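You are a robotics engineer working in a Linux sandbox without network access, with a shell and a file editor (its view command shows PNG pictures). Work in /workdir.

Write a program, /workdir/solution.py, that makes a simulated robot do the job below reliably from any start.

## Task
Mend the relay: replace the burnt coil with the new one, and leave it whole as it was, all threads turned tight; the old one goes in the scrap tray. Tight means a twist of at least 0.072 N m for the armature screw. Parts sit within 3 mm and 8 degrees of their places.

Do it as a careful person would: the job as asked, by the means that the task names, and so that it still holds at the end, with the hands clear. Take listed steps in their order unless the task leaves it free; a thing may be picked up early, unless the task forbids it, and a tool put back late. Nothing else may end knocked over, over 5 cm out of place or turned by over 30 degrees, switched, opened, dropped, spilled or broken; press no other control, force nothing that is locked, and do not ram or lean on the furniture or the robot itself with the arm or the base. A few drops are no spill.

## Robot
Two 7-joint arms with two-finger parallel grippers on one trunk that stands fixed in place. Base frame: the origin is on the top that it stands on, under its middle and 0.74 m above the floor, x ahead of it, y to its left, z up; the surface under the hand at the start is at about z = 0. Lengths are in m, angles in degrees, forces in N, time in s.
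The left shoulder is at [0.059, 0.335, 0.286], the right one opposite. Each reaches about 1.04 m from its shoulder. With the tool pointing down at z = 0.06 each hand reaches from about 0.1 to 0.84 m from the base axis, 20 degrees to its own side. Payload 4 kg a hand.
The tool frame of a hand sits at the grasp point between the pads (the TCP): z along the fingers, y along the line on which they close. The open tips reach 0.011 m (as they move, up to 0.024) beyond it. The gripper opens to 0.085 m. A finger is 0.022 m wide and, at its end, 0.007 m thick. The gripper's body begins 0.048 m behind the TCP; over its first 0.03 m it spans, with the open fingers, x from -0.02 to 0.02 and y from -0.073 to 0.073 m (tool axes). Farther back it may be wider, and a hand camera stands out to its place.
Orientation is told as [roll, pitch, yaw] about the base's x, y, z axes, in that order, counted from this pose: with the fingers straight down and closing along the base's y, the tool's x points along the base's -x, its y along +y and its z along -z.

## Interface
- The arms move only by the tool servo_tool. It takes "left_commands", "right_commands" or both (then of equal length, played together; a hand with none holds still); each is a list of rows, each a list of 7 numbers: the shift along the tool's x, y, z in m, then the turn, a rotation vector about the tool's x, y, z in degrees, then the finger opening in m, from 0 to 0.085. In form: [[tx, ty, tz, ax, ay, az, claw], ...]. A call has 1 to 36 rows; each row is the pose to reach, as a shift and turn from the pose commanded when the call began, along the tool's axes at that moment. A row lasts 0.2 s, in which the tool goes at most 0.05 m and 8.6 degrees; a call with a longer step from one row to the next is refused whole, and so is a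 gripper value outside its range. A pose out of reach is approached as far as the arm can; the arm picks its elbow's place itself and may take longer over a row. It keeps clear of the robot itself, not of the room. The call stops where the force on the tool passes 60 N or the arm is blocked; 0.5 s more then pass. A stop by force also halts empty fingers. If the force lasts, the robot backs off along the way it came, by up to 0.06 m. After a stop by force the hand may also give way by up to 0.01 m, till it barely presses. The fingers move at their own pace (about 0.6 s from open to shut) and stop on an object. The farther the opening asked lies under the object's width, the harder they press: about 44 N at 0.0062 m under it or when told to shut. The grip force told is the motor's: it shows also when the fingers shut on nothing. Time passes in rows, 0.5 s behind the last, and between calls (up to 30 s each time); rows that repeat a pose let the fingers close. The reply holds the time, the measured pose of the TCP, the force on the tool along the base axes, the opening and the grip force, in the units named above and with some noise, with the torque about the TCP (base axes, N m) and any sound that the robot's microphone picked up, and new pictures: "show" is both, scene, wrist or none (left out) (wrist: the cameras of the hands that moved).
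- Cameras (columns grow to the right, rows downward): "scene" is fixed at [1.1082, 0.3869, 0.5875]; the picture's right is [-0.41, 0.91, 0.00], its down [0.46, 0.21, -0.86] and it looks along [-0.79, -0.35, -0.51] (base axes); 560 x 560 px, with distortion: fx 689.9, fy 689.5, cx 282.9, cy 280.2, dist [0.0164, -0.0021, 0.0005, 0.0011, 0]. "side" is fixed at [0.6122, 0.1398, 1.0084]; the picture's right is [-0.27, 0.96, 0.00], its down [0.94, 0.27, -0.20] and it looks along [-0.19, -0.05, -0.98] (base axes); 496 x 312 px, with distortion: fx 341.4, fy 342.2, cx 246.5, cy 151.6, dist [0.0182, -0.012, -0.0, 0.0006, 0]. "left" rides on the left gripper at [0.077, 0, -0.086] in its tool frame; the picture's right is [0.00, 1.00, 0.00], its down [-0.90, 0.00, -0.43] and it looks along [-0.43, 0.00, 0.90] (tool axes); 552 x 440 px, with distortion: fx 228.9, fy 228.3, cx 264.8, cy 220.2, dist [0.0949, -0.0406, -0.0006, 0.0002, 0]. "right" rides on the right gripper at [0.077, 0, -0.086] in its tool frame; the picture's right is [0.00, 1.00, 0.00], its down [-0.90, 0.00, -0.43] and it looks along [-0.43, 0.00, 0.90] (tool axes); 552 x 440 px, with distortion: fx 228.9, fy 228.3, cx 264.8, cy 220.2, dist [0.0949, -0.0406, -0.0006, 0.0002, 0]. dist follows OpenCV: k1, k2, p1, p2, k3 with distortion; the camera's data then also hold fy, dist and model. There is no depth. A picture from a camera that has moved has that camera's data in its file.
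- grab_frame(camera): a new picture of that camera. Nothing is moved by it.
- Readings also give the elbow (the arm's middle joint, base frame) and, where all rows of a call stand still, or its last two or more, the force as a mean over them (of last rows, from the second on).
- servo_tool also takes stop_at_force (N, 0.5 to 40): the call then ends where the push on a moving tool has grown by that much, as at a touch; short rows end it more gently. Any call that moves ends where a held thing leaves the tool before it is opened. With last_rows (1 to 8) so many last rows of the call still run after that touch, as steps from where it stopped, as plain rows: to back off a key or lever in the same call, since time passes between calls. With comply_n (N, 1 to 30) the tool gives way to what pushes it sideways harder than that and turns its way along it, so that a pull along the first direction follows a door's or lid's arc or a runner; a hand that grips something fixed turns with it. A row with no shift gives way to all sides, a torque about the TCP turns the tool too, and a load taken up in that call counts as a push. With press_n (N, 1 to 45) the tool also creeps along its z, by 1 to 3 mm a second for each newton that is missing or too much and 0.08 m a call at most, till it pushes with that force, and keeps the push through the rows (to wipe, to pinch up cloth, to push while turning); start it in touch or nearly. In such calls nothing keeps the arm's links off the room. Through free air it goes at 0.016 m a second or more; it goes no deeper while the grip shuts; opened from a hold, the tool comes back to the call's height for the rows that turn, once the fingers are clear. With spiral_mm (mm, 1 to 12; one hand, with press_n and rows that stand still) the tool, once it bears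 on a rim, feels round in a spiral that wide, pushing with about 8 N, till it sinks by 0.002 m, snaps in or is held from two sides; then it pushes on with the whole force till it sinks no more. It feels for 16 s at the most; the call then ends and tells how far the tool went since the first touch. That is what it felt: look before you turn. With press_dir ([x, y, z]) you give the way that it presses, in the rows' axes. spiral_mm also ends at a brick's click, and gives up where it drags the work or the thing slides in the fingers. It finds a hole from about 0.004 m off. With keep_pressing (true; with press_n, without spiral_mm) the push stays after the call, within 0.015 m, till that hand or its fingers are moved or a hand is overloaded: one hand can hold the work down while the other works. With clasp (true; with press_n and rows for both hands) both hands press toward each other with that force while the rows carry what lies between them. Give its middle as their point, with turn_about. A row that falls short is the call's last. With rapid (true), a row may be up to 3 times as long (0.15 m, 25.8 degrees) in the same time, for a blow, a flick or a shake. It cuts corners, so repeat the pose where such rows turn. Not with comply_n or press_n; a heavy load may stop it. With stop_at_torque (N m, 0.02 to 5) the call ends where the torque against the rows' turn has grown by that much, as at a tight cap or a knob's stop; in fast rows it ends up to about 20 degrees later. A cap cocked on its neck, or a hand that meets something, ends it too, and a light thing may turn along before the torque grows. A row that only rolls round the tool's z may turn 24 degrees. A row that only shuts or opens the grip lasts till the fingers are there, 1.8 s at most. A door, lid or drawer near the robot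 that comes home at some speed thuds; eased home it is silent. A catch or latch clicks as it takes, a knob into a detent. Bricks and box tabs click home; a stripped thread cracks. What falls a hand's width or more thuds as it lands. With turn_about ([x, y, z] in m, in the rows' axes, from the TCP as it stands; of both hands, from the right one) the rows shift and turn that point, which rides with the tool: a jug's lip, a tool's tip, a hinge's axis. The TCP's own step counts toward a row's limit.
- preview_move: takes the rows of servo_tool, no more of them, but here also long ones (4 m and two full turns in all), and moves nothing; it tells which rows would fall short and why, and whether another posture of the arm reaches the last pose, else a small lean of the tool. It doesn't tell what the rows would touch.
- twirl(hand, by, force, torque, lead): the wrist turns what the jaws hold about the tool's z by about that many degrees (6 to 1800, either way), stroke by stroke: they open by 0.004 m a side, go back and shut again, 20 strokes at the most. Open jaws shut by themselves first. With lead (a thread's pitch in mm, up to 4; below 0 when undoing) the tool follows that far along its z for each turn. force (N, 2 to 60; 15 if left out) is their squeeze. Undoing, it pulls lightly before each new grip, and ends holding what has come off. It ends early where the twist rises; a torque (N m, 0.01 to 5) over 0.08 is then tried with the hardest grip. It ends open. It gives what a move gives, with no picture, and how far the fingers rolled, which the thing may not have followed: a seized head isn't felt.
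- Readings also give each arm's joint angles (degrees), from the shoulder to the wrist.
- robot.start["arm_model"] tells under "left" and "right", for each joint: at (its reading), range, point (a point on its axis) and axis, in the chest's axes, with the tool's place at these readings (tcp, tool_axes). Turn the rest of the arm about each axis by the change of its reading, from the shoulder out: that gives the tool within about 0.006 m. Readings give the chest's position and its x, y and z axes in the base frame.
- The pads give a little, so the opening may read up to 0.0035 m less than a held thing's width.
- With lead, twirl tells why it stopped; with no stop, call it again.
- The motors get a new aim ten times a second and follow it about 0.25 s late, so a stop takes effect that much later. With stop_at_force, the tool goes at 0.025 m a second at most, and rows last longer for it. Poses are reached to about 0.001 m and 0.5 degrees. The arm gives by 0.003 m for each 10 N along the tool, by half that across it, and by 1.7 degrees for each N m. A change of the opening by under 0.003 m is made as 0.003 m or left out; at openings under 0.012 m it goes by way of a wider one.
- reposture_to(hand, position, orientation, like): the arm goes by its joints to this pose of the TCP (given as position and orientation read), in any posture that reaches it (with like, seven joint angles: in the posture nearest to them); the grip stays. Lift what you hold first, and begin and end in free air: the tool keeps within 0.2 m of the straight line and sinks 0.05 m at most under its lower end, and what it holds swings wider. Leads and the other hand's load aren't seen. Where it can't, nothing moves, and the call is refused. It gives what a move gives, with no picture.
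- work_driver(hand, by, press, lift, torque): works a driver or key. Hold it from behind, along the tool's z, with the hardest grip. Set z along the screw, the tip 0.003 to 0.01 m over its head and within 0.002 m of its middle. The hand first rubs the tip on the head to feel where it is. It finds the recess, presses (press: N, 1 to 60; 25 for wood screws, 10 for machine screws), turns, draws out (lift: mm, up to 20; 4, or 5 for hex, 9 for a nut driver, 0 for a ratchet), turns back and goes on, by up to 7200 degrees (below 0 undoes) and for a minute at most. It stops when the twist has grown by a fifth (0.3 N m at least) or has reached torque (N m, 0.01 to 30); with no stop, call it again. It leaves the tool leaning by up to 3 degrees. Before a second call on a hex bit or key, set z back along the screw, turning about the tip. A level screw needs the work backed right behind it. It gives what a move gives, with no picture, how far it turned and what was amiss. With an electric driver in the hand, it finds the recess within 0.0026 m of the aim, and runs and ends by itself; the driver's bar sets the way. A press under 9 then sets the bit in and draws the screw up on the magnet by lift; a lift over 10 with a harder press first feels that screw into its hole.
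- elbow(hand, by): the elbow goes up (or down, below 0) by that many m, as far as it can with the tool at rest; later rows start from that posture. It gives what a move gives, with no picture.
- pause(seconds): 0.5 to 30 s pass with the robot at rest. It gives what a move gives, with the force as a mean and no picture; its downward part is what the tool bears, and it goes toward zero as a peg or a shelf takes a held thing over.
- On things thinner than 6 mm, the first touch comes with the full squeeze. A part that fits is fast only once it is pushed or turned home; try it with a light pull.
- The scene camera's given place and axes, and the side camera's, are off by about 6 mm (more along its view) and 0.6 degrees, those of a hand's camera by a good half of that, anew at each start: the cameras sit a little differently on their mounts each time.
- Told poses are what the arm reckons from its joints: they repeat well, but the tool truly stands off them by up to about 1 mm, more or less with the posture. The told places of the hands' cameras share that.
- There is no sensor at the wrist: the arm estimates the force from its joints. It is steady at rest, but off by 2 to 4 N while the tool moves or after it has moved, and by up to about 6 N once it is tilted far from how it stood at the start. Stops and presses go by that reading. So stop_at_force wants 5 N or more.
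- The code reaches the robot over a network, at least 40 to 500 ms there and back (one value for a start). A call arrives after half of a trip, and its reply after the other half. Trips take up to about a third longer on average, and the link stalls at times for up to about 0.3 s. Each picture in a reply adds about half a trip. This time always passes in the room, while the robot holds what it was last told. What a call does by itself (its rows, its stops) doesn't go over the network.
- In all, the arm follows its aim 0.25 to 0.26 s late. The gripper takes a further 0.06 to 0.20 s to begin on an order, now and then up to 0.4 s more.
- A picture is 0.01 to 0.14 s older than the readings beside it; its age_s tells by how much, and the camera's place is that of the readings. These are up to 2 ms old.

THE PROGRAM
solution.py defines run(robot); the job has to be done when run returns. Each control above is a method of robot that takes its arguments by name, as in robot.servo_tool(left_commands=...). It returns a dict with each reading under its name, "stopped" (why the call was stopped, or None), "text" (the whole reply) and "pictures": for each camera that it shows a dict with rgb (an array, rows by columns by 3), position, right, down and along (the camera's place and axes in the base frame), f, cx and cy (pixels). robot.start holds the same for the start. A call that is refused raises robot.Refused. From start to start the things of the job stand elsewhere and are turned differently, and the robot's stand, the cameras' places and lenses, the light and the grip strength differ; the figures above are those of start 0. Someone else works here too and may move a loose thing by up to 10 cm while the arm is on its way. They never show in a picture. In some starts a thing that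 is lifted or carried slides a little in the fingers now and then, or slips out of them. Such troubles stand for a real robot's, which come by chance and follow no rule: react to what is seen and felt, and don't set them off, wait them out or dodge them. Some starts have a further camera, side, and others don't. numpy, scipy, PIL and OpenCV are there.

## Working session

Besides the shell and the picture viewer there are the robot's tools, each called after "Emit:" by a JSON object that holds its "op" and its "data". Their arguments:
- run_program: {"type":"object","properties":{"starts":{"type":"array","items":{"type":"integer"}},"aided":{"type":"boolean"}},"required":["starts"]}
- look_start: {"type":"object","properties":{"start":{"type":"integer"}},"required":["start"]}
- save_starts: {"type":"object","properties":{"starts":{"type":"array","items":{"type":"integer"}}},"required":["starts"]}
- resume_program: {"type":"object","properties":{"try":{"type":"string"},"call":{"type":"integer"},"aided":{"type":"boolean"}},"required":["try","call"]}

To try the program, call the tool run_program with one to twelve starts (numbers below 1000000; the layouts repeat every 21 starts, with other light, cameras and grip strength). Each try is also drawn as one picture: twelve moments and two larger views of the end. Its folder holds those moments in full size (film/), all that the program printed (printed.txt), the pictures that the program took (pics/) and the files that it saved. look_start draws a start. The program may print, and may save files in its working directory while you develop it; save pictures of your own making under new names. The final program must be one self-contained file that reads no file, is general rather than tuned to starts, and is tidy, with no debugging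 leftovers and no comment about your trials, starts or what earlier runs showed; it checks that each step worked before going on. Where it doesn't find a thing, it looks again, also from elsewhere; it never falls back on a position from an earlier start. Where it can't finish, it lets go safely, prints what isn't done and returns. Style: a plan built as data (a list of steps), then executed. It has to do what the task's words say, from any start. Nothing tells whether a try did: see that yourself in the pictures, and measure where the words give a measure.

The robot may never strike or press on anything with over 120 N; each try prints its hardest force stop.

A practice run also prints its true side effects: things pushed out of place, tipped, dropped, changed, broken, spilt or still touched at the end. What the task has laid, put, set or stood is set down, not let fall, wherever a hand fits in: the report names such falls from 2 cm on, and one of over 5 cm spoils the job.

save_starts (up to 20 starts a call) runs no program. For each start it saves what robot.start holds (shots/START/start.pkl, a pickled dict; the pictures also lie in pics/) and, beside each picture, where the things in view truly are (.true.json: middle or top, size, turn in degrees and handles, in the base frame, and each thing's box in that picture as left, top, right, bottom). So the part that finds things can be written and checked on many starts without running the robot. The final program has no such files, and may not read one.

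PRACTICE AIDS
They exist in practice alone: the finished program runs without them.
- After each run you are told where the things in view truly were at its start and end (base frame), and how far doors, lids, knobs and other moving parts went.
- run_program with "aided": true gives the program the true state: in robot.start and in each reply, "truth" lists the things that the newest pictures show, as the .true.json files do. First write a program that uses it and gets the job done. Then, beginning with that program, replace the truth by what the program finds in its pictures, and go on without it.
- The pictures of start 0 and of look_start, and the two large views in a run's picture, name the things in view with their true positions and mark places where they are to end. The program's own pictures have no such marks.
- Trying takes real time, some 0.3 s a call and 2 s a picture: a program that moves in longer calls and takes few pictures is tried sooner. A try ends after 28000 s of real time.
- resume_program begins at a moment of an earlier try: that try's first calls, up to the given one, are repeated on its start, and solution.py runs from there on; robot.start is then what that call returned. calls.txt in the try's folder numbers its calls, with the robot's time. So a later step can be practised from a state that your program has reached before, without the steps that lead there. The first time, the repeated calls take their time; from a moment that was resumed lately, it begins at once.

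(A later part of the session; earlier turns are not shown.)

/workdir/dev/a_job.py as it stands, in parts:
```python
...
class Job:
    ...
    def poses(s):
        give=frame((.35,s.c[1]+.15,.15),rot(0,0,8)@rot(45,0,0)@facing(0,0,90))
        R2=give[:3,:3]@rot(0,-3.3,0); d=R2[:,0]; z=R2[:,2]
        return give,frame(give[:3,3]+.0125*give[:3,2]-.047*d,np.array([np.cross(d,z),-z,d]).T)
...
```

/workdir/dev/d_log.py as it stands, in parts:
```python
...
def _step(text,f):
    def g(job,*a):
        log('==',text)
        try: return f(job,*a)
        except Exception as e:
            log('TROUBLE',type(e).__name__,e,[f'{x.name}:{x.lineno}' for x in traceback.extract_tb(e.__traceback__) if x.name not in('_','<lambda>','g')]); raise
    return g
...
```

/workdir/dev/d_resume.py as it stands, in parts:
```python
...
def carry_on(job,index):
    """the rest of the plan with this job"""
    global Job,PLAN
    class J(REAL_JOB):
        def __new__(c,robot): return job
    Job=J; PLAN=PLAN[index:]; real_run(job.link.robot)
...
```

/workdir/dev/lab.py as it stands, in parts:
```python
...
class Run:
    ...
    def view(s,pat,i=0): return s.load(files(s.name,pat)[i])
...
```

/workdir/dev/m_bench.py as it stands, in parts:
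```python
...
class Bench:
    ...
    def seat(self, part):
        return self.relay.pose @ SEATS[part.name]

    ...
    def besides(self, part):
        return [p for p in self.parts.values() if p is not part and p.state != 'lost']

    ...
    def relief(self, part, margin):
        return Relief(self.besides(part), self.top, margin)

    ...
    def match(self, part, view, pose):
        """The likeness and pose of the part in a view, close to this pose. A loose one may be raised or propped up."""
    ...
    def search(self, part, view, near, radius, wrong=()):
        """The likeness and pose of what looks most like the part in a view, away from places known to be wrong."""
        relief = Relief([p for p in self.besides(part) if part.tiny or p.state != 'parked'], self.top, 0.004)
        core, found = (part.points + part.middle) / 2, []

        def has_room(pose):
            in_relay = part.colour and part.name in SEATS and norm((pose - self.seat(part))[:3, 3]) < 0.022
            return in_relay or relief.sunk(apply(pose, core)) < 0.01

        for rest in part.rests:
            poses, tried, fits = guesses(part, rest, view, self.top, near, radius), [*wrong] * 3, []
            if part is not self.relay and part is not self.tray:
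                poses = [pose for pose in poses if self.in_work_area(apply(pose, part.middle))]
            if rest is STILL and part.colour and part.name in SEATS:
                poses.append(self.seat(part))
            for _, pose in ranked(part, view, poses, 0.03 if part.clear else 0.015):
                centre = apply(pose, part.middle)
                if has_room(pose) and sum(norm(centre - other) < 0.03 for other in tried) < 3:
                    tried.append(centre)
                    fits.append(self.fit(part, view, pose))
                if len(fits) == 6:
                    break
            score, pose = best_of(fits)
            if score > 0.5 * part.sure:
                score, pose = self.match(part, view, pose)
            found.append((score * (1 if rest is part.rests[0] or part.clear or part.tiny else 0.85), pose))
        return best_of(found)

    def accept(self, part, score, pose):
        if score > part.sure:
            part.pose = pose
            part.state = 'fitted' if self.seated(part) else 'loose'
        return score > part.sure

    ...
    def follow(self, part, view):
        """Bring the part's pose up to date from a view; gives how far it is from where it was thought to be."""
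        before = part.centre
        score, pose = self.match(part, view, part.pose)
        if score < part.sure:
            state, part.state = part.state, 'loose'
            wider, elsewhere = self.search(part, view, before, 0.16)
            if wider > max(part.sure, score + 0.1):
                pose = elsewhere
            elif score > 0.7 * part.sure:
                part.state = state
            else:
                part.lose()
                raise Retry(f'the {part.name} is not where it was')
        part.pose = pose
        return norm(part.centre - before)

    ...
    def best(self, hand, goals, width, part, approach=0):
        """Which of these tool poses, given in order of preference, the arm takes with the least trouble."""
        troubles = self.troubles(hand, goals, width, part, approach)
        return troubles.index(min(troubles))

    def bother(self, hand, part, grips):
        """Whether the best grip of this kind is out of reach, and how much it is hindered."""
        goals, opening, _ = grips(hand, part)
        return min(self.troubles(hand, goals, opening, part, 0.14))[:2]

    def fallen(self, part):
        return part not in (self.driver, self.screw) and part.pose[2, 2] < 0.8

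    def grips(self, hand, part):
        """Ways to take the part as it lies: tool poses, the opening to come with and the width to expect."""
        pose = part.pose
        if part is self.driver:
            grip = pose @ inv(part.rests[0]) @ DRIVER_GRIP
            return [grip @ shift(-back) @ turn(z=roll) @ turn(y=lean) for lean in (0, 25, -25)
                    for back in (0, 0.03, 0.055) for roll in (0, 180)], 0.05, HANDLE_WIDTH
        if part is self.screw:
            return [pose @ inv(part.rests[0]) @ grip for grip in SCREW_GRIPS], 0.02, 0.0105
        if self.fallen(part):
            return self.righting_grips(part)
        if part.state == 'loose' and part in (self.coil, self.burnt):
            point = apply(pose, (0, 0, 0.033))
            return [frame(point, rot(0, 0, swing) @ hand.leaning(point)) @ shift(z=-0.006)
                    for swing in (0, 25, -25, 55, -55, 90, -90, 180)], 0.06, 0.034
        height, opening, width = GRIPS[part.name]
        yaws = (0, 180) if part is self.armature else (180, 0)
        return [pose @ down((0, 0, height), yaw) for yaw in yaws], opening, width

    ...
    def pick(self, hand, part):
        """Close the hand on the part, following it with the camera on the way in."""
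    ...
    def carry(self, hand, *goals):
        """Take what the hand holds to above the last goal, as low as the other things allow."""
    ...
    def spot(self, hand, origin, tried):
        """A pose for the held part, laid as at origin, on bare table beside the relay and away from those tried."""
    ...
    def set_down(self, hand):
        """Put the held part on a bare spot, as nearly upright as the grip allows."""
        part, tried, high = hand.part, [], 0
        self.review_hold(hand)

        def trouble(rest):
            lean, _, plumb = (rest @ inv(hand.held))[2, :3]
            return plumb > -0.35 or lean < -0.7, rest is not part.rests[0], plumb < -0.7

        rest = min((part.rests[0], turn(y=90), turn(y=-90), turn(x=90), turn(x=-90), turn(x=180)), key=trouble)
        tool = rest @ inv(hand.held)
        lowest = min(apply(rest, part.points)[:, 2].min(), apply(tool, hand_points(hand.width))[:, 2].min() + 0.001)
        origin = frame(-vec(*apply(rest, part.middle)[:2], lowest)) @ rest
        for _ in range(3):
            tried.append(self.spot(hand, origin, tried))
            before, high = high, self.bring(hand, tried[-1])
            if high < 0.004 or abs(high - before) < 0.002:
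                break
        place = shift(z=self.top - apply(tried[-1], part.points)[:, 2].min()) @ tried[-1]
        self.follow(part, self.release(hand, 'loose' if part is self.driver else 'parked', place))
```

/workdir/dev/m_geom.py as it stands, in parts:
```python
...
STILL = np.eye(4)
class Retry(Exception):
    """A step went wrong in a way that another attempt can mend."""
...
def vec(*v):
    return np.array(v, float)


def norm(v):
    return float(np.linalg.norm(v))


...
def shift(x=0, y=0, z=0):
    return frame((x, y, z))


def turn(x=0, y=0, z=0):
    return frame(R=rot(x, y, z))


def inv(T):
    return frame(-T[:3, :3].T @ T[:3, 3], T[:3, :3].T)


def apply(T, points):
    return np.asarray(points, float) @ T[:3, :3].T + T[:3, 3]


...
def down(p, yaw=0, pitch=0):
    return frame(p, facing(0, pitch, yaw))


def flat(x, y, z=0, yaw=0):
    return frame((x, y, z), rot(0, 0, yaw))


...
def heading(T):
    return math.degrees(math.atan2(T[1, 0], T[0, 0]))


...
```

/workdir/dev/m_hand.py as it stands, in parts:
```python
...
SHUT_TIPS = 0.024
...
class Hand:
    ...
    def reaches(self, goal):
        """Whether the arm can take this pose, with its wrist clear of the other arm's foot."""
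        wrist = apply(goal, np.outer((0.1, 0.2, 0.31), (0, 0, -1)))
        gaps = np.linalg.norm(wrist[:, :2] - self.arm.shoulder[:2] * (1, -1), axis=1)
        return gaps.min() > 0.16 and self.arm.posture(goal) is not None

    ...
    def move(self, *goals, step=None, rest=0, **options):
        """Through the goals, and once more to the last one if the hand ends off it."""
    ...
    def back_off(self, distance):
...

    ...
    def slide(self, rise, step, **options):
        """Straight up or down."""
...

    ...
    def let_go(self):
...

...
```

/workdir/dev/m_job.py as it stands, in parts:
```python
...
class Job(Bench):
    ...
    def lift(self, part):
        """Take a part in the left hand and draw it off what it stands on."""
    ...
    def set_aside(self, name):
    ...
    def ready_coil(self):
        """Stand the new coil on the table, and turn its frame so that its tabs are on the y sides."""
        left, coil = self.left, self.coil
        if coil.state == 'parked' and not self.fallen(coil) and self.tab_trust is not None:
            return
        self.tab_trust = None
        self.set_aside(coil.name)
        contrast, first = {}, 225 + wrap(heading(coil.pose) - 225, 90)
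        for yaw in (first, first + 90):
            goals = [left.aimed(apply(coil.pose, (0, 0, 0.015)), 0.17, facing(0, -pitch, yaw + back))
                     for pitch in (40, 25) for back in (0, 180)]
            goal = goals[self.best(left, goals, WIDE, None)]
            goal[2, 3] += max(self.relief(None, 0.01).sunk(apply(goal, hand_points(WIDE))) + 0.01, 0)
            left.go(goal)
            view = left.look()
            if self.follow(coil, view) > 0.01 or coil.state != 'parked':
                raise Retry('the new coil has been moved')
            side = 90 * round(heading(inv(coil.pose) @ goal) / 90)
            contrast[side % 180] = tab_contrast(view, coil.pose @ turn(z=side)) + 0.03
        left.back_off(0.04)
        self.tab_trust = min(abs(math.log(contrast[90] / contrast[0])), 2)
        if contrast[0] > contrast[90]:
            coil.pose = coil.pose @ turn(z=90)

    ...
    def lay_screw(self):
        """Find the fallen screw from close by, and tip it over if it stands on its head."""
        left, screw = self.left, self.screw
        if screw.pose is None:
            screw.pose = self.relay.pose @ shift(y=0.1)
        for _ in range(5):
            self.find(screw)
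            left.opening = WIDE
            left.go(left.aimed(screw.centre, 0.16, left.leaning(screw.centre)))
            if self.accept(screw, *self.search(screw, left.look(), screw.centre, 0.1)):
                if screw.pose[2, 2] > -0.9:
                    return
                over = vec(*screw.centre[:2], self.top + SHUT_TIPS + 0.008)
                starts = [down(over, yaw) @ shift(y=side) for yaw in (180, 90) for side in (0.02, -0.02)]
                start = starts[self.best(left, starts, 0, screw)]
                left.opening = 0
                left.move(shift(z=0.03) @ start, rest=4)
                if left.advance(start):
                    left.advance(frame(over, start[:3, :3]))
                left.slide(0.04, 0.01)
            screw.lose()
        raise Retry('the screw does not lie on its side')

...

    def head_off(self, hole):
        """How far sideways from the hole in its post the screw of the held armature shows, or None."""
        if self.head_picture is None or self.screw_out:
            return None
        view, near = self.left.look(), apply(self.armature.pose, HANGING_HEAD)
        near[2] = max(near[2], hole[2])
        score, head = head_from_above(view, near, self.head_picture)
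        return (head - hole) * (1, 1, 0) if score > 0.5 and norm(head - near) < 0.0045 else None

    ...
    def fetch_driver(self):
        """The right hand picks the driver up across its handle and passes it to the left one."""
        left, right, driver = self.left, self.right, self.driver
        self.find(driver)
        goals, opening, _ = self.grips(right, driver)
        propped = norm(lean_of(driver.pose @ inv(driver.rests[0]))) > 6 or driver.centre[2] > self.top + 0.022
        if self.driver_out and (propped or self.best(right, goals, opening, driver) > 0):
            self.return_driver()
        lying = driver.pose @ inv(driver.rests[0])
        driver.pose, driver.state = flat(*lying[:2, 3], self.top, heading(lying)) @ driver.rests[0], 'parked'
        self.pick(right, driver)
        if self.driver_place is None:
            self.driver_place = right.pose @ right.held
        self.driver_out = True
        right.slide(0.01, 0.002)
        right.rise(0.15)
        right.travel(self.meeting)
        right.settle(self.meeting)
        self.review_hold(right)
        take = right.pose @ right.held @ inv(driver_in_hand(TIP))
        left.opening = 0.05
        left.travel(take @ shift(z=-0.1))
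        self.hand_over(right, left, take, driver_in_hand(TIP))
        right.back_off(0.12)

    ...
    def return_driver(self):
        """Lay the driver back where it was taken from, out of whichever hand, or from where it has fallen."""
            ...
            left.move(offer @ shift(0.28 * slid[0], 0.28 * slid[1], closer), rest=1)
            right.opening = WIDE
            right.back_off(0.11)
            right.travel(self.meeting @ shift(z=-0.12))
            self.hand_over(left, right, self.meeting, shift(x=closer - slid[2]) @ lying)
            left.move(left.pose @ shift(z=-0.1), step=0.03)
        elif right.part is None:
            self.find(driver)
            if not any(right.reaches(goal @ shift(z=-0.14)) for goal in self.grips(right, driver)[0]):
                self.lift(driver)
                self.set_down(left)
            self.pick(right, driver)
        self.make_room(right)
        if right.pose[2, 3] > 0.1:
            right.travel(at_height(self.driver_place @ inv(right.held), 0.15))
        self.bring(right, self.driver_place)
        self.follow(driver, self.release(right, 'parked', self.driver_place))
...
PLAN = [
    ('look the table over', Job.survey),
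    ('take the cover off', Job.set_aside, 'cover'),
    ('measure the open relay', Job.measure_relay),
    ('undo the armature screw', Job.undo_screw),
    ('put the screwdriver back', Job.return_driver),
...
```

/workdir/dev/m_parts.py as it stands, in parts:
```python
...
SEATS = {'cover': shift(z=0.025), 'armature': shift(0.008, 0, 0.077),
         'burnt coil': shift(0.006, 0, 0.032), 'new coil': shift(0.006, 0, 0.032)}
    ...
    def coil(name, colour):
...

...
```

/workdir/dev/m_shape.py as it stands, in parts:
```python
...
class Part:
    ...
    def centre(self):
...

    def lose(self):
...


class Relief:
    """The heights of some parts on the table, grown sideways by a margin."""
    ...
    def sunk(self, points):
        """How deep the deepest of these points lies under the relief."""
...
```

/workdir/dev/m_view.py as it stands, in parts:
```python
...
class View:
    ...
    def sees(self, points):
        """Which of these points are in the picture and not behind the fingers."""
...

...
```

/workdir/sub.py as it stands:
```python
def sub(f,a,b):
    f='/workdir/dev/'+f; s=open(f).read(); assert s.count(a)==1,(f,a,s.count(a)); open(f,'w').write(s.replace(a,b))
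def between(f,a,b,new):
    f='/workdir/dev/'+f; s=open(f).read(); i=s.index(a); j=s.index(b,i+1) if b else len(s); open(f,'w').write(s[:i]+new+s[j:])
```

```bash
cd /workdir; cat > /tmp/e3.py <<'E'
from sub import *
sub('m_bench.py','''        relief = Relief([p for p in self.besides(part) if part.tiny or p.state != 'parked'], self.top, 0.004)
        core, found = (part.points + part.middle) / 2, []

        def has_room(pose):
            in_relay = part.colour and part.name in SEATS and norm((pose - self.seat(part))[:3, 3]) < 0.022
            return in_relay or relief.sunk(apply(pose, core)) < 0.01
''','''        others = [p for p in self.besides(part) if part.tiny or p.state != 'parked']
        reliefs = [Relief([p for p in others if p is not but], self.top, 0.004) for but in (None, self.relay)]
        seats = [self.seat(part)] if part.colour and part.name in SEATS else []
        core, found = (part.points + part.middle) / 2, []

        def has_room(pose):
            in_relay = any(norm((pose - seat)[:3, 3]) < 0.022 for seat in seats)
            return reliefs[in_relay].sunk(apply(pose, core)) < 0.01
''')
sub('m_bench.py','''            if rest is STILL and part.colour and part.name in SEATS:
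                poses.append(self.seat(part))
''','''            if rest is STILL:
                poses += [seat for seat in seats if view.sees(apply(seat, [part.middle]))]
''')
sub('m_bench.py','''            if score > 0.5 * part.sure:
                score, pose = self.match(part, view, pose)
''','''            if score > 0.5 * part.sure:
                closer = self.match(part, view, pose)
                score, pose = closer if has_room(closer[1]) else (score, pose)
''')
sub('m_bench.py','''        """Bring the part's pose up to date from a view; gives how far it is from where it was thought to be."""
''','''        """Bring the part's pose up to date from a view; gives how far it is from where it was thought to be.

        Where the hand has put the armature is known better than a picture shows it.
        """
''')
sub('m_bench.py','''        part.pose = pose
        return norm(part.centre - before)
''','''        in_place = np.linalg.norm(apply(pose, part.points) - apply(part.pose, part.points), axis=1).max() < 0.002
        if not (part is self.armature and part.state == 'parked' and in_place):
            part.pose = pose
        return norm(part.centre - before)
''')
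sub('m_bench.py','''        place = shift(z=self.top - apply(tried[-1], part.points)[:, 2].min()) @ tried[-1]
''','''        place = shift(z=self.top - apply(part.pose, part.points)[:, 2].min()) @ part.pose
''')
sub('m_bench.py','''        if part is self.screw:
            return [pose''','''        if part is self.screw and pose[2, 2] < -0.9:
            point = (*part.centre[:2], self.top + SHUT_TIPS + 0.001)
            return [down(point, yaw) @ shift(0.006) for yaw in (180, 90, 270)], 0.02, 0.0075
        if part is self.screw:
            return [pose''')
sub('m_job.py','''        if coil.state == 'parked' and not self.fallen(coil) and self.tab_trust is not None:
''','''        if coil.state == 'fitted' or coil.state == 'parked' and not self.fallen(coil) and self.tab_trust is not None:
''')
between('m_job.py','''                over = vec(*screw.centre[:2], self.top + SHUT_TIPS + 0.008)''','''            screw.lose()
        raise Retry('the screw does not lie''','''                self.pick(left, screw)
                foot = flat(*screw.centre[:2], self.top, heading(left.pose))
                goals = [foot @ flat(0, 0, 0.005, yaw) @ turn(y=-50) @ inv(foot) @ left.pose for yaw in (0, 90, -90, 180)]
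                goal = goals[self.best(left, goals, left.width, screw)]
                left.slide(0.012, 0.002)
                left.move(shift(z=0.008) @ goal, goal, rest=1)
                left.let_go()
                left.back_off(0.05)
''')
sub('m_job.py','''    def head_off(self, hole):''','''    def tip_armature(self):
        """Tip the armature low over the table: a screw that has toppled slides off, one that hangs in its hole stays."""
        left, screw = self.left, self.screw
        self.lift(self.armature)
        tilts = [shift(z=0.012) @ turn(y=-angle) @ shift(0.041) for angle in (0, 30, 60, 30, 0)]
        place = self.spot(left, tilts[2], []) @ inv(tilts[2])
        goals = [place @ tilt @ inv(left.held) for tilt in tilts]
        self.carry(left, goals[0])
        left.move(*goals[:3], rest=5)
        left.move(*goals[3:])
        screw.pose, screw.state = place, 'loose'
        self.set_down(left)
        screw.lose()

    def head_off(self, hole):''')
sub('m_job.py','''        self.return_driver()
        self.set_aside(self.armature.name)
        raise Retry('the screw does not stand in its hole')''','''        self.return_driver()
        self.tip_armature()
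        raise Retry('the screw does not stand in its hole')''')
sub('m_job.py','''            if not any(right.reaches(goal @ shift(z=-0.14)) for goal in self.grips(right, driver)[0]):''','''            if self.bother(right, driver, self.grips)[0]:''')
E
./py /tmp/e3.py; ./mk d_log.py; sed -n 1,142p dev/m_geom.py | grep -n "^def \|^class " ; cat dev/d_resume.py; grep -n "^48[0-9] \|^53[01] " runs/047_start73/calls.txt | head -3; sed -n '/def lay_screw/,/def replace_screw/p' dev/m_job.py
```

```text
2267 solution.py
smoke ok
13:class Retry(Exception):
17:class Slipped(Retry):
21:class Unscrew(Retry):
25:class Stuck(Exception):
31:def vec(*v):
35:def norm(v):
39:def rot(*degrees):
43:def rotvec(R):
47:def frame(p=(0, 0, 0), R=np.eye(3)):
53:def shift(x=0, y=0, z=0):
57:def turn(x=0, y=0, z=0):
61:def inv(T):
65:def apply(T, points):
69:def facing(roll=0, pitch=0, yaw=0):
74:def down(p, yaw=0, pitch=0):
78:def flat(x, y, z=0, yaw=0):
82:def at_height(T, z):
86:def heading(T):
90:def twist_about_z(R):
94:def wrap(angle, period=360):
98:class Arm:
import base64,zlib
def restore(robot):
    model,st,ov=pickle.loads(zlib.decompress(base64.b64decode(BLOB)))
    pic=dict(position=[0,0,0],right=[1,0,0],down=[0,1,0],along=[0,0,1])
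    class R:
        start=dict(robot.start,**model,pictures=dict(left=pic,right=pic)); Refused=robot.Refused
        def __getattr__(s,k): return getattr(robot,k)
    j=REAL_JOB(R()); vars(j).update(st['job'])
    for k,(a,b) in st['parts'].items(): j.parts[k].state,j.parts[k].pose=a,b
    for k,h in st['hands'].items(): vars(getattr(j,k)).update(h,part=h['part'] and j.parts[h['part']])
    now=j.link.readings
    for p,last in ov:
        j.link.readings=last; j.overviews.append(View(dict(p,rgb=cv2.imdecode(p['rgb'],1)),j.left))
    j.link.readings=now
    return j
REAL_JOB,real_run=Job,run
def carry_on(job,index):
    """the rest of the plan with this job"""
    global Job,PLAN
    class J(REAL_JOB):
        def __new__(c,robot): return job
    Job=J; PLAN=PLAN[index:]; real_run(job.link.robot)
def run(robot):
    job=restore(robot); go(job); print('calls',D.calls,'time',D.t)
480:480 1303.0 s servo_tool
481:481 1304.5 s servo_tool
482:482 1306.1 s servo_tool
    def lay_screw(self):
        """Find the fallen screw from close by, and tip it over if it stands on its head."""
        left, screw = self.left, self.screw
        if screw.pose is None:
            screw.pose = self.relay.pose @ shift(y=0.1)
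        for _ in range(5):
            self.find(screw)
            left.opening = WIDE
            left.go(left.aimed(screw.centre, 0.16, left.leaning(screw.centre)))
            if self.accept(screw, *self.search(screw, left.look(), screw.centre, 0.1)):
                if screw.pose[2, 2] > -0.9:
                    return
                self.pick(left, screw)
                foot = flat(*screw.centre[:2], self.top, heading(left.pose))
                goals = [foot @ flat(0, 0, 0.005, yaw) @ turn(y=-50) @ inv(foot) @ left.pose for yaw in (0, 90, -90, 180)]
                goal = goals[self.best(left, goals, left.width, screw)]
                left.slide(0.012, 0.002)
                left.move(shift(z=0.008) @ goal, goal, rest=1)
                left.let_go()
                left.back_off(0.05)
            screw.lose()
        raise Retry('the screw does not lie on its side')

    def replace_screw(self):
```

```bash
cd /workdir; cat > dev/x_tip.py <<'E'

def go(job):
    global MOST_SETBACKS
    MOST_SETBACKS=3
    job.driver_out=False
    job.tip_armature()
    PLAN[:]=[s for s in PLAN if s[0] in ('put the armature on','take the hands clear')]; carry_on(job,0)
E
./mkx 047/73 506 x_tip.py
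```

```text
2267 solution.py
smoke ok
```

Emit:
{"op": "resume_program", "data": {"try": "047_start73", "call": 506, "aided": true}}

```text
start 73: the program crashed; ended at 1439 s after 21 calls; force stops 0; side effects: none; picture: runs/048_start73/film.png
truly, at the start (base frame, m): coil middle [0.647, -0.001, 0.029], turned -1.0 degrees; relay armature middle [0.502, 0.07, 0.084], turned 180.0 degrees; armature screw middle [0.475, 0.07, 0.077], turned 180.0 degrees; relay cover middle [0.5, 0.07, 0.06], turned 180.0 degrees; burnt coil middle [0.506, 0.07, 0.053], turned 180.0 degrees; scrap tray top [0.195, -0.072, 0.004], turned 177.0 degrees; leaflet middle [0.494, -0.228, 0.133], turned 177.0 degrees; cross screwdriver middle [0.286, 0.162, 0.015], turned 32.0 degrees; scrap tray middle [0.195, -0.072, 0.015], turned 177.0 degrees
truly, at the end (base frame, m): coil middle [0.506, 0.07, 0.053], turned 0.0 degrees; relay armature middle [0.459, 0.239, 0.007], turned 91.0 degrees; armature screw middle [0.499, 0.223, 0.007], turned -73.0 degrees; relay cover middle [0.628, 0.259, 0.036], turned 176.0 degrees; burnt coil middle [0.21, -0.073, 0.025], turned 176.0 degrees; scrap tray top [0.195, -0.072, 0.004], turned 177.0 degrees; cross screwdriver middle [0.286, 0.162, 0.015], turned 33.0 degrees; leaflet middle [0.494, -0.228, 0.133], turned 177.0 degrees; kitting board middle [0.744, 0.02, 0.008], turned -159.0 degrees; scrap tray middle [0.195, -0.072, 0.015], turned 177.0 degrees
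Traceback (most recent call last):
  File "solution.py", line 2293, in run
    job=restore(robot); go(job); print('calls',D.calls,'time',D.t)
                        ~~^^^^^
  File "solution.py", line 2299, in go
    job.tip_armature()
    ~~~~~~~~~~~~~~~~^^
  File "solution.py", line 1738, in tip_armature
    self.set_down(left)
    ~~~~~~~~~~~~~^^^^^^
  File "solution.py", line 1504, in set_down
    before, high = high, self.bring(hand, tried[-1])
                         ~~~~~~~~~~^^^^^^^^^^^^^^^^^
  File "solution.py", line 1437, in bring
    return hand.lower(self.hover(hand, place))
                      ~~~~~~~~~~^^^^^^^^^^^^^
  File "solution.py", line 1428, in hover
    self.carry(hand, place @ inv(hand.held))
    ~~~~~~~~~~^^^^^^^^^^^^^^^^^^^^^^^^^^^^^^
  File "solution.py", line 1424, in carry
    hand.move(*(at_height(pose, hill[max(i - 1, 0):i + 2].max()) for i, pose in enumerate(poses)), rest=1)
    ~~~~~~~~~^^^^^^^^^^^^^^^^^^^^^^^^^^^^^^^^^^^^^^^^^^^^^^^^^^^^^^^^^^^^^^^^^^^^^^^^^^^^^^^^^^^^^^^^^^^^^
  File "solution.py", line 254, in move
    self.play(self.path(way, step) + [goals[-1]] * rest, **options)
    ~~~~~~~~~^^^^^^^^^^^^^^^^^^^^^^^^^^^^^^^^^^^^^^^^^^^^^^^^^^^^^^
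  File "solution.py", line 246, in play
    reply = self.send([inv(base) @ T for T in rows], **options)
  File "solution.py", line 215, in send
    self.check_hold()
    ~~~~~~~~~~~~~~~^^
  File "solution.py", line 210, in check_hold
    raise Slipped(f'the {part.name} slipped from the {self.side} hand')
<run_path>.Slipped: the armature slipped from the left hand
```

```bash
cd /workdir; W=220 ./lg 048/73; cat runs/048_start73/calls.txt | tail -12
```

```text
[0 t0] AT coil [0.506, 0.07, 0.053] yaw 0.0 tilt 0
[0 t0] AT relay armature [0.502, 0.069, 0.084] yaw 179.0 tilt 0
[0 t0] SCREW [0.476, 0.073, 0.082] tilt 58
[0 t0] AT relay cover [0.628, 0.259, 0.036] yaw 176.0 tilt 0
[0 t0] AT burnt coil [0.21, -0.073, 0.025] yaw 176.0 tilt 0
[0 t0] AT cross screwdriver [0.286, 0.162, 0.015] yaw 33.0 tilt 0
[0 t0] AT scrap tray [0.195, -0.072, 0.015] yaw 177.0 tilt 0
[0 t0] AT leaflet [0.494, -0.228, 0.133] yaw 177.0 tilt 0
[4 t1386] AT kitting board [0.744, 0.02, 0.008] yaw -159.0 tilt 0
[5 t1388] match armature fitted 004_pick 0.71 d [0.21 -0.22 0.] err [-0.28 0.01 -1.24] yaw -0.5 tilt 0/0
[6 t1390] match armature fitted 005_pick 0.80 d [0.15 0.47 0.] err [-0.13 0.48 -1.24] yaw -0.6 tilt 0/0
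[11 t1400] match armature fitted 006_pick 0.77 d [0.49 -0.34 0.] err [0.36 0.15 -1.24] yaw -0.1 tilt 0/0
[13 t1405] close left True 0.022 [0.4, -1.5, 1.3] [0.2, -0.2, -1.4] q [29. 40. -2. 88. 2. 51. 150.]
[14 t1408] INHAND relay armature left [7.01 0.49 17.76] belief [5.71 0. 19.12] yaw 179.0 tilt 0 z 0.096
[15 t1409] spot armature [499.64 189.32 46.97] -90
[17 t1426] SLIDE relay armature left [6.24 0.46 20.56] belief [5.71 0. 19.12] yaw 90.0 tilt 4 z 0.036
[18 t1430] SCREW [0.499, 0.223, 0.007] tilt 180
[20 t1435] REVIEW armature 008_review_hold [1.49 0.27 2.11] [-0.05 -7.62 0.44] err [0.11 0.24 0.19] yaw -0.2 tilt 8/5
[20 t1435] spot armature [439.64 263.82 -0.54] -90
[21 t1438] SLIDE relay armature left [-17.32 14.61 44.76] belief [7.2 0.27 21.23] yaw 91.0 tilt 0 z 0.007
[21 t1438] STOPPED stopped in row 10 (left hand): the held thing left the tool; the commanded pose is now the measured one
516 1398.6 s servo_tool
517 1399.9 s servo_tool
518 1403.2 s servo_tool
519 1404.6 s servo_tool
520 1407.9 s servo_tool
521 1409.3 s servo_tool
522 1418.3 s servo_tool
523 1426.1 s servo_tool
524 1430.5 s servo_tool
525 1433.5 s servo_tool
526 1434.9 s servo_tool
527 1438.3 s servo_tool
```

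```bash
cd /workdir; cat > dev/x_tip.py <<'E'

def once(job):
    if not getattr(job,'tipped',False):
        job.tipped=True; job.tip_armature()
def go(job):
    global MOST_SETBACKS
    MOST_SETBACKS=4
    job.driver_out=False
    PLAN[:]=[('tip',_step('tip',once))]+[s for s in PLAN if s[0] in ('put the armature on','take the hands clear')]; carry_on(job,0)
E
./mkx 047/73 506 x_tip.py
```

```text
2267 solution.py
smoke ok
```

Emit:
{"op": "resume_program", "data": {"try": "047_start73", "call": 506, "aided": true}}

```text
start 73: the program ran to its end; ended at 2083 s after 259 calls; force stops 0; side effects: none; picture: runs/049_start73/film.png
truly, at the start (base frame, m): coil middle [0.647, -0.001, 0.029], turned -1.0 degrees; relay armature middle [0.502, 0.07, 0.084], turned 180.0 degrees; armature screw middle [0.475, 0.07, 0.077], turned 180.0 degrees; relay cover middle [0.5, 0.07, 0.06], turned 180.0 degrees; burnt coil middle [0.506, 0.07, 0.053], turned 180.0 degrees; scrap tray top [0.195, -0.072, 0.004], turned 177.0 degrees; leaflet middle [0.494, -0.228, 0.133], turned 177.0 degrees; cross screwdriver middle [0.286, 0.162, 0.015], turned 32.0 degrees; scrap tray middle [0.195, -0.072, 0.015], turned 177.0 degrees
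truly, at the end (base frame, m): coil middle [0.506, 0.069, 0.053], turned -1.0 degrees; relay armature middle [0.502, 0.067, 0.085], turned 175.0 degrees; armature screw middle [0.44, 0.179, 0.004], turned 136.0 degrees; relay cover middle [0.628, 0.259, 0.036], turned 176.0 degrees; burnt coil middle [0.21, -0.073, 0.025], turned 176.0 degrees; scrap tray top [0.195, -0.072, 0.004], turned 177.0 degrees; cross screwdriver middle [0.286, 0.162, 0.015], turned 33.0 degrees; leaflet middle [0.494, -0.228, 0.133], turned 177.0 degrees; kitting board middle [0.744, 0.02, 0.008], turned -159.0 degrees; scrap tray middle [0.195, -0.072, 0.015], turned 177.0 degrees
Not done: put the armature on; take the hands clear
calls 259 time 2082.7
calls 259 time 2082.7
```

```bash
cd /workdir; W=200 ./lg 049/73 14 | grep -v "== recover"
```

```text
[14 t1407] close left True 0.022 [0.8, -1.4, 0.3] [-0.1, -0.2, -1.7] q [28. 40. -3. 88. 3. 51. 150.]
[15 t1410] INHAND relay armature left [6.98 0.23 19.08] belief [6.12 0. 19.72] yaw 178.0 tilt 0 z 0.095
[16 t1412] spot armature [499.64 189.32 46.97] -90
[19 t1433] SCREW [0.499, 0.218, 0.007] tilt 180
[21 t1438] REVIEW armature 008_review_hold [2.47 0.33 1.57] [0.05 -2.44 0.55] err [0.45 0.11 0.28] yaw -0.5 tilt 2/2
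[21 t1438] spot armature [439.64 263.82 -0.54] -90
[28 t1454] lower armature 0.8 [439.3 260.2] q [50. 51. 58. 119. -59. 47. -46.] err [0.47 0.56 -0.46] yaw -0.2 tilt 0/1
[29 t1456] AT relay armature [0.439, 0.269, 0.007] yaw 90.0 tilt 0
[31 t1459] match armature parked 010_release 0.80 d [0.21 0.25 0.] err [0.67 0.81 -1.15] yaw -0.3 tilt 0/0
[31 t1459] == fit_armature
[35 t1468] match armature parked 011_pick 0.78 d [-0.11 -0.15 0.] err [0.36 0.42 -1.15] yaw -0.6 tilt 0/0
[36 t1473] match armature parked 012_pick 0.83 d [0.01 -0.42 0.] err [0.48 0.14 -1.15] yaw -0.4 tilt 0/0
[42 t1484] match armature parked 013_pick 0.82 d [-0.06 -0.34 0.] err [0.41 0.22 -1.15] yaw -0.5 tilt 0/0
[44 t1489] close left True 0.022 [1.3, -1.9, 0.2] [-0.4, -0.2, -90.3] q [11. 37. 2. 118. -3. 25. -97.]
[44 t1489] hole 013_pick 0.90 [0.2 0.1]
[45 t1491] INHAND relay armature left [6.47 0.2 18.78] belief [6.43 0. 19.83] yaw 90.0 tilt 0 z 0.019
[46 t1496] SLIDE relay armature left [13.52 30.21 121.] belief [6.43 0. 19.83] yaw 174.0 tilt 0 z 0.007
[46 t1496] STOPPED stopped in row 19 (left hand): the held thing left the tool; the commanded pose is now the measured one
[46 t1496] TROUBLE Slipped the armature slipped from the left hand ['fit_armature:1781', 'lay_armature_on:1797', 'hover:1428', 'carry:1424', 'move:254', 'play:246', 'send:215', 'check_hold:210']
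[47 t1498] AT relay armature [0.49, 0.154, 0.007] yaw 174.0 tilt 0
[48 t1500] == fit_armature
[50 t1512] match armature lost 014_find 0.71 d [2.47 -2.39 8.] err [3.69 -2.49 6.76] yaw -0.9 tilt 0/0
[50 t1512] match armature lost 014_find 0.51 d [-1.53 -2.27 4.] err [3.92 -0.63 7.66] yaw 1.4 tilt 89/0
[50 t1512] match armature lost 014_find 0.41 d [-8.01 -0.96 8.] err [8.24 -2.2 11.66] yaw -3.0 tilt 90/0
[50 t1512] match armature lost 014_find 0.56 d [3.43 8.3 8.] err [-52.9 -94.06 6.76] yaw -75.0 tilt 180/0
[50 t1512] search armature 014_find 0.71 [493.69 151.51 13.76] err [3.69 -2.49 6.76] yaw -0.9 tilt 0/0
[53 t1534] match armature lost 015_find 0.74 d [-3.52 2.35 -8.] err [0.18 -0.14 -1.24] yaw -0.8 tilt 0/0
[57 t1546] match armature loose 016_pick 0.81 d [-0.6 0.09 0.] err [-0.43 -0.05 -1.24] yaw -1.5 tilt 0/0
[58 t1552] match armature loose 017_pick 0.83 d [0.11 -0.12 0.] err [-0.31 -0.17 -1.24] yaw -1.2 tilt 0/0
[60 t1559] TROUBLE Retry the fingers met something on their way to the armature ['fit_armature:1781', 'lay_armature_on:1790', 'set_aside:1583', 'lift:1563', 'pick:1393']
[61 t1561] == fit_armature
[64 t1574] match armature lost 018_find 0.71 d [2.9 -1.3 8.] err [3.5 -1.27 6.76] yaw -1.4 tilt 0/0
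[64 t1574] match armature lost 018_find 0.45 d [-2.54 -1.65 4.] err [2.74 2.77 7.66] yaw -1.7 tilt 88/0
[64 t1574] match armature lost 018_find 0.41 d [0.12 -0.46 -0.2] err [-213.77 3.38 3.11] yaw 45.9 tilt 88/0
[64 t1574] match armature lost 018_find 0.57 d [5.41 -1.55 8.] err [-26.8 -41.38 6.76] yaw 5.1 tilt 180/0
[64 t1574] search armature 018_find 0.71 [493.5 152.73 13.76] err [3.5 -1.27 6.76] yaw -1.4 tilt 0/0
[67 t1595] match armature lost 019_find 0.77 d [-2.63 -1.6 0.] err [0.87 -2.87 6.76] yaw -1.1 tilt 0/0
[71 t1603] match armature loose 020_pick 0.78 d [-0.23 2.25 -8.] err [0.63 -0.62 -1.24] yaw -1.0 tilt 0/0
[72 t1610] match armature loose 021_pick 0.85 d [-0.96 0.18 0.] err [-0.33 -0.44 -1.24] yaw -1.0 tilt 0/0
[78 t1622] match armature loose 022_pick 0.85 d [-0.5 0.03 0.] err [-0.83 -0.42 -1.24] yaw -0.8 tilt 0/0
[82 t1636] MOVED relay armature [0.488, 0.145, 0.007] yaw 172.0 tilt 0
[83 t1637] close left True 0.022 [-8.9, -17.3, 32.5] [2.7, 1.4, 171.8] q [20. 42. -2. 103. -1. 33. -13.]
[84 t1639] INHAND relay armature left [-6.26 -0.06 17.76] belief [-7.69 0. 24.24] yaw 173.0 tilt 0 z 0.007
[85 t1640] REVIEW armature 023_review_hold [0.87 0.07 -5.28] [0. 0.35 0.43] err [0.14 -0.78 -1.21] yaw -0.5 tilt 1/0
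[85 t1640] spot armature [505.64 209.82 -0.54] 0
[92 t1655] lower armature 13.0 [505.9 210.] q [17. 41. 2. 103. -1. 35. -14.] err [-0.75 0.06 -0.23] yaw -0.1 tilt 1/1
[92 t1655] spot armature [485.64 269.82 -0.54] 0
[99 t1670] lower armature 0.6 [486. 269.7] q [8. 40. 1. 111. -1. 28. -7.] err [-0.48 -0.51 -0.68] yaw -0.1 tilt 0/1
[100 t1671] AT relay armature [0.48, 0.27, 0.007] yaw -180.0 tilt 0
[102 t1675] match armature parked 026_release 0.81 d [0.26 0.02 0.] err [-0.22 -0.48 -1.22] yaw -0.4 tilt 0/0
[106 t1689] match armature parked 027_pick 0.81 d [0.19 0.26 0.] err [-0.29 -0.25 -1.22] yaw -0.4 tilt 0/0
[107 t1694] match armature parked 028_pick 0.83 d [0.31 0.31 0.] err [-0.17 -0.2 -1.22] yaw -0.5 tilt 0/0
[113 t1706] match armature parked 029_pick 0.82 d [0.54 0.23 0.] err [0.06 -0.27 -1.22] yaw -0.5 tilt 0/0
[116 t1713] close left True 0.022 [0.7, -0.1, 0.2] [-0.3, 0.1, -0.1] q [-1. 41. -13. 109. 16. 31. 158.]
[116 t1713] hole 029_pick 0.90 [0.3 0.4]
[117 t1715] INHAND relay armature left [5.87 0.59 19.11] belief [5.45 0. 19.73] yaw -180.0 tilt 0 z 0.018
[118 t1719] SLIDE relay armature left [-21.54 92.15 124.74] belief [5.45 0. 19.73] yaw 64.0 tilt 1 z 0.007
[118 t1719] STOPPED stopped in row 17 (left hand): the held thing left the tool; the commanded pose is now the measured one
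[118 t1719] TROUBLE Slipped the armature slipped from the left hand ['fit_armature:1781', 'lay_armature_on:1797', 'hover:1428', 'carry:1424', 'move:254', 'play:246', 'send:215', 'check_hold:210']
[119 t1721] AT relay armature [0.527, 0.182, 0.007] yaw 63.0 tilt 0
[120 t1724] == fit_armature
[122 t1734] match armature lost 030_find 0.73 d [2.86 -3.87 8.31] err [4.36 -3.7 6.76] yaw -1.0 tilt 0/0
[122 t1734] match armature lost 030_find 0.48 d [8.36 4.13 8.] err [5.6 -5.79 11.66] yaw -4.5 tilt 90/0
[122 t1734] match armature lost 030_find 0.49 d [2.57 -3.63 8.] err [5.29 -5.75 11.66] yaw -3.7 tilt 90/0
[122 t1734] match armature lost 030_find 0.58 d [5.76 0.55 8.] err [-63.07 -154.81 6.76] yaw -62.7 tilt 180/0
[122 t1734] search armature 030_find 0.73 [531.36 178.3 13.76] err [4.36 -3.7 6.76] yaw -1.0 tilt 0/0
[125 t1758] match armature lost 031_find 0.78 d [-3.78 3.36 -8.] err [0.59 -0.34 -1.24] yaw -1.3 tilt 0/0
[129 t1769] match armature loose 032_pick 0.78 d [-0.05 0.75 0.] err [0.54 0.41 -1.24] yaw -0.8 tilt 0/0
[130 t1776] match armature loose 033_pick 0.82 d [0. -0.27 0.] err [0.54 0.14 -1.24] yaw -0.5 tilt 0/0
[136 t1788] match armature loose 034_pick 0.82 d [-0. 0.12 0.] err [0.54 0.25 -1.24] yaw -0.6 tilt 0/0
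[138 t1794] close left True 0.022 [-0.7, -0.3, -0.1] [-0.1, 0.1, -117.5] q [20. 45. 2. 97. -2. 38. -79.]
[139 t1796] INHAND relay armature left [6.64 0.51 18.61] belief [6.11 0. 19.25] yaw 62.0 tilt 0 z 0.019
[140 t1797] spot armature [499.64 203.82 -0.54] -90
[144 t1806] lower armature 12.9 [499.8 203.7] q [21. 41. 8. 104. -9. 36. -98.] err [-0.19 -0.19 -1.35] yaw 0.2 tilt 0/0
[144 t1806] spot armature [479.64 263.82 -0.54] -90
[151 t1821] lower armature 0.0 [479.7 263.] q [15. 40. 8. 111. -10. 30. -90.] err [-0.36 0.22 -1.22] yaw 0.2 tilt 0/0
[152 t1823] AT relay armature [0.48, 0.269, 0.007] yaw 90.0 tilt 0
[154 t1826] match armature parked 038_release 0.81 d [0.69 -0.23 0.] err [0.34 -0.01 -1.14] yaw -0.6 tilt 0/0
[158 t1832] match armature parked 039_pick 0.78 d [0.49 -0.29 0.] err [0.14 -0.07 -1.14] yaw -0.2 tilt 0/0
[159 t1837] match armature parked 040_pick 0.83 d [0.49 -0.32 0.] err [0.14 -0.11 -1.14] yaw -0.6 tilt 0/0
[163 t1846] match armature parked 041_pick 0.81 d [0.43 -0.16 0.] err [0.08 0.06 -1.14] yaw -0.6 tilt 0/0
[165 t1850] close left True 0.022 [0.4, -0.1, 1.4] [-0.1, 0.2, -89.4] q [10. 40. 2. 110. -2. 30. -98.]
[165 t1850] hole 041_pick 0.89 [1.1 0.1]
[166 t1853] INHAND relay armature left [6.03 0.41 18.32] belief [6.15 0. 19.26] yaw 91.0 tilt 0 z 0.019
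[173 t1871] lower armature -0.1 [507.8 69.5] q [62. 52. 59. 90. -48. 67. -172.] err [-0.38 -0.45 -1.35] yaw 0.2 tilt 0/0
[174 t1873] AT relay armature [0.502, 0.07, 0.084] yaw 179.0 tilt 0
[176 t1876] match armature fitted 043_release 0.77 d [0.15 -0.11 0.] err [-0.21 -0.31 -1.24] yaw 0.1 tilt 0/0
[176 t1876] hole 043_release 0.95 [-0.2 0.5]
[179 t1890] match screw lost 044_find 0.75 d [0.26 0.25 0.] err [-1.99 1.24 -4.25] yaw -87.3 tilt 0/180
[179 t1890] match screw lost 044_find 0.78 d [0.27 0.03 0.] err [-0.28 0.74 -1.04] yaw 78.0 tilt 106/180
[179 t1890] search screw 044_find 0.78 [498.72 218.74 5.96] err [-0.28 0.74 -1.04] yaw 78.0 tilt 106/180
[183 t1900] match screw lost 045_find 0.80 d [0.43 -0.59 0.] err [0.16 0.15 -1.04] yaw 78.0 tilt 106/180
[187 t1908] match screw loose 046_lay_screw 0.72 d [-0.72 -0.59 0.] err [-3.88 -1.23 -4.25] yaw -72.9 tilt 0/180
[187 t1908] match screw loose 046_lay_screw 0.79 d [-0.83 0.13 0.] err [-1.35 -1.25 -1.04] yaw -42.0 tilt 106/180
[187 t1908] search screw 046_lay_screw 0.79 [497.65 216.75 5.96] err [-1.35 -1.25 -1.04] yaw -42.0 tilt 106/180
[191 t1916] match screw loose 047_pick 0.77 d [1.35 0.66 0.] err [0. -0.59 -1.04] yaw -42.0 tilt 106/180
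[192 t1921] match screw loose 048_pick 0.78 d [-0.58 -0.95 0.] err [-0.58 -1.53 -1.04] yaw -42.0 tilt 106/180
[197 t1931] close left True 0.0087 [-0.7, -0.7, 0.3] [-0.1, 0.2, -179.9] q [15. 42. 1. 104. -0. 34. -14.]
[198 t1933] INHAND armature screw left [-5.56 -0.08 17.78] belief [-6.74 0. 18.52] yaw -108.0 tilt 179 z 0.019
[200 t1939] TROUBLE Retry the left hand fell short of its goal ['fit_armature:1783', 'replace_screw:1707', 'lay_screw:1698', 'move:258']
[200 t1939] spot screw [439.64 179.82 12.46] -90
[207 t1956] lower screw 0.2 [439.7 186.3] q [38. 40. 24. 115. -30. 31. -81.] err [-0.5 -1.31 -0.87] yaw -71.3 tilt 106/178
[210 t1961] match screw parked 049_release 0.80 d [0.21 0.37 0.] err [-0.28 0.06 -1.04] yaw -70.3 tilt 106/180
[210 t1961] == fit_armature
[214 t1972] match screw parked 050_lay_screw 0.78 d [0.02 0. 0.] err [-3.75 1.72 -4.25] yaw -11.0 tilt 0/180
[214 t1972] match screw parked 050_lay_screw 0.83 d [0.02 0.01 0.] err [-1. -0.44 -1.04] yaw 20.0 tilt 106/180
[214 t1972] search screw 050_lay_screw 0.83 [439. 179.56 5.96] err [-1. -0.44 -1.04] yaw 20.0 tilt 106/180
[218 t1980] match screw loose 051_pick 0.79 d [-0.13 0.45 0.] err [-1.14 0.01 -1.04] yaw 20.0 tilt 106/180
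[219 t1985] match screw loose 052_pick 0.83 d [-0.99 -0.25 0.] err [-2.12 -0.24 -1.04] yaw 20.0 tilt 106/180
[225 t1996] close left True 0.0087 [0.0, -1.7, -0.3] [0.1, -0.2, -179.9] q [21. 39. 0. 113. -1. 28. -21.]
[226 t1999] INHAND armature screw left [-3.34 0.16 18.21] belief [-5.66 0. 18.26] yaw -20.0 tilt 180 z 0.018
[228 t2005] SCREW [0.437, 0.197, 0.004] tilt 74
[233 t2016] match screw lost 053_find 0.77 d [-0.01 0.02 0.] err [-0.52 0.21 -1.25] yaw -45.0 tilt 0/74
[233 t2016] match screw lost 053_find 0.71 d [-0.1 0.14 0.] err [-0.69 -3.14 1.96] yaw 30.0 tilt 106/74
[233 t2016] search screw 053_find 0.77 [436.48 197.21 2.75] err [-0.52 0.21 -1.25] yaw -45.0 tilt 0/74
[237 t2028] match screw lost 054_find 0.77 d [0.19 0.81 0.] err [-0.32 1.03 -1.25] yaw -44.7 tilt 0/74
[241 t2036] match screw loose 055_lay_screw 0.80 d [-0.02 0.12 0.] err [-1.73 0.41 -1.25] yaw -45.2 tilt 0/74
[241 t2036] match screw loose 055_lay_screw 0.71 d [-0.06 0. 0.] err [-0.79 -4.12 1.96] yaw 75.0 tilt 106/74
[241 t2036] search screw 055_lay_screw 0.80 [435.27 197.41 2.75] err [-1.73 0.41 -1.25] yaw -45.2 tilt 0/74
[245 t2047] match screw loose 056_pick 0.78 d [1.9 -0.6 0.] err [0.17 -0.19 -1.25] yaw -45.0 tilt 0/74
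[246 t2052] match screw loose 057_pick 0.77 d [0.06 0.77 0.] err [0.23 0.58 -1.25] yaw -45.4 tilt 0/74
[250 t2060] close left True 0.0087 [0.3, -0.2, 0.2] [0.1, -0.1, 89.9] q [20. 39. -1. 115. 2. 27. 68.]
[251 t2062] INHAND armature screw left [-10.76 -0.22 21.12] belief [-10.94 0. 21.77] yaw 135.0 tilt 74 z 0.016
[252 t2065] TROUBLE Retry a pose is out of the left hand's reach ['fit_armature:1783', 'replace_screw:1714', 'go:289', 'travel:264']
[252 t2065] spot screw [439.64 186.07 0.71] -90
[255 t2076] lower screw 0.4 [439.8 168.2] q [22. 39. -2. 113. 2. 28. 65.] err [-0.22 0.18 -1.15] yaw -46.1 tilt 0/74
[258 t2081] match screw parked 058_release 0.75 d [0.86 -0.71 0.] err [0.64 -0.53 -1.5] yaw -46.0 tilt 0/74
[259 t2083] END {'coil': ([0.506, 0.069, 0.053], -1.0, 0), 'relay armature': ([0.502, 0.067, 0.085], 175.0, 11), 'armature screw': ([0.44, 0.179, 0.004], 136.0, 74), 'relay cover': ([0.628, 0.259, 0.0
```

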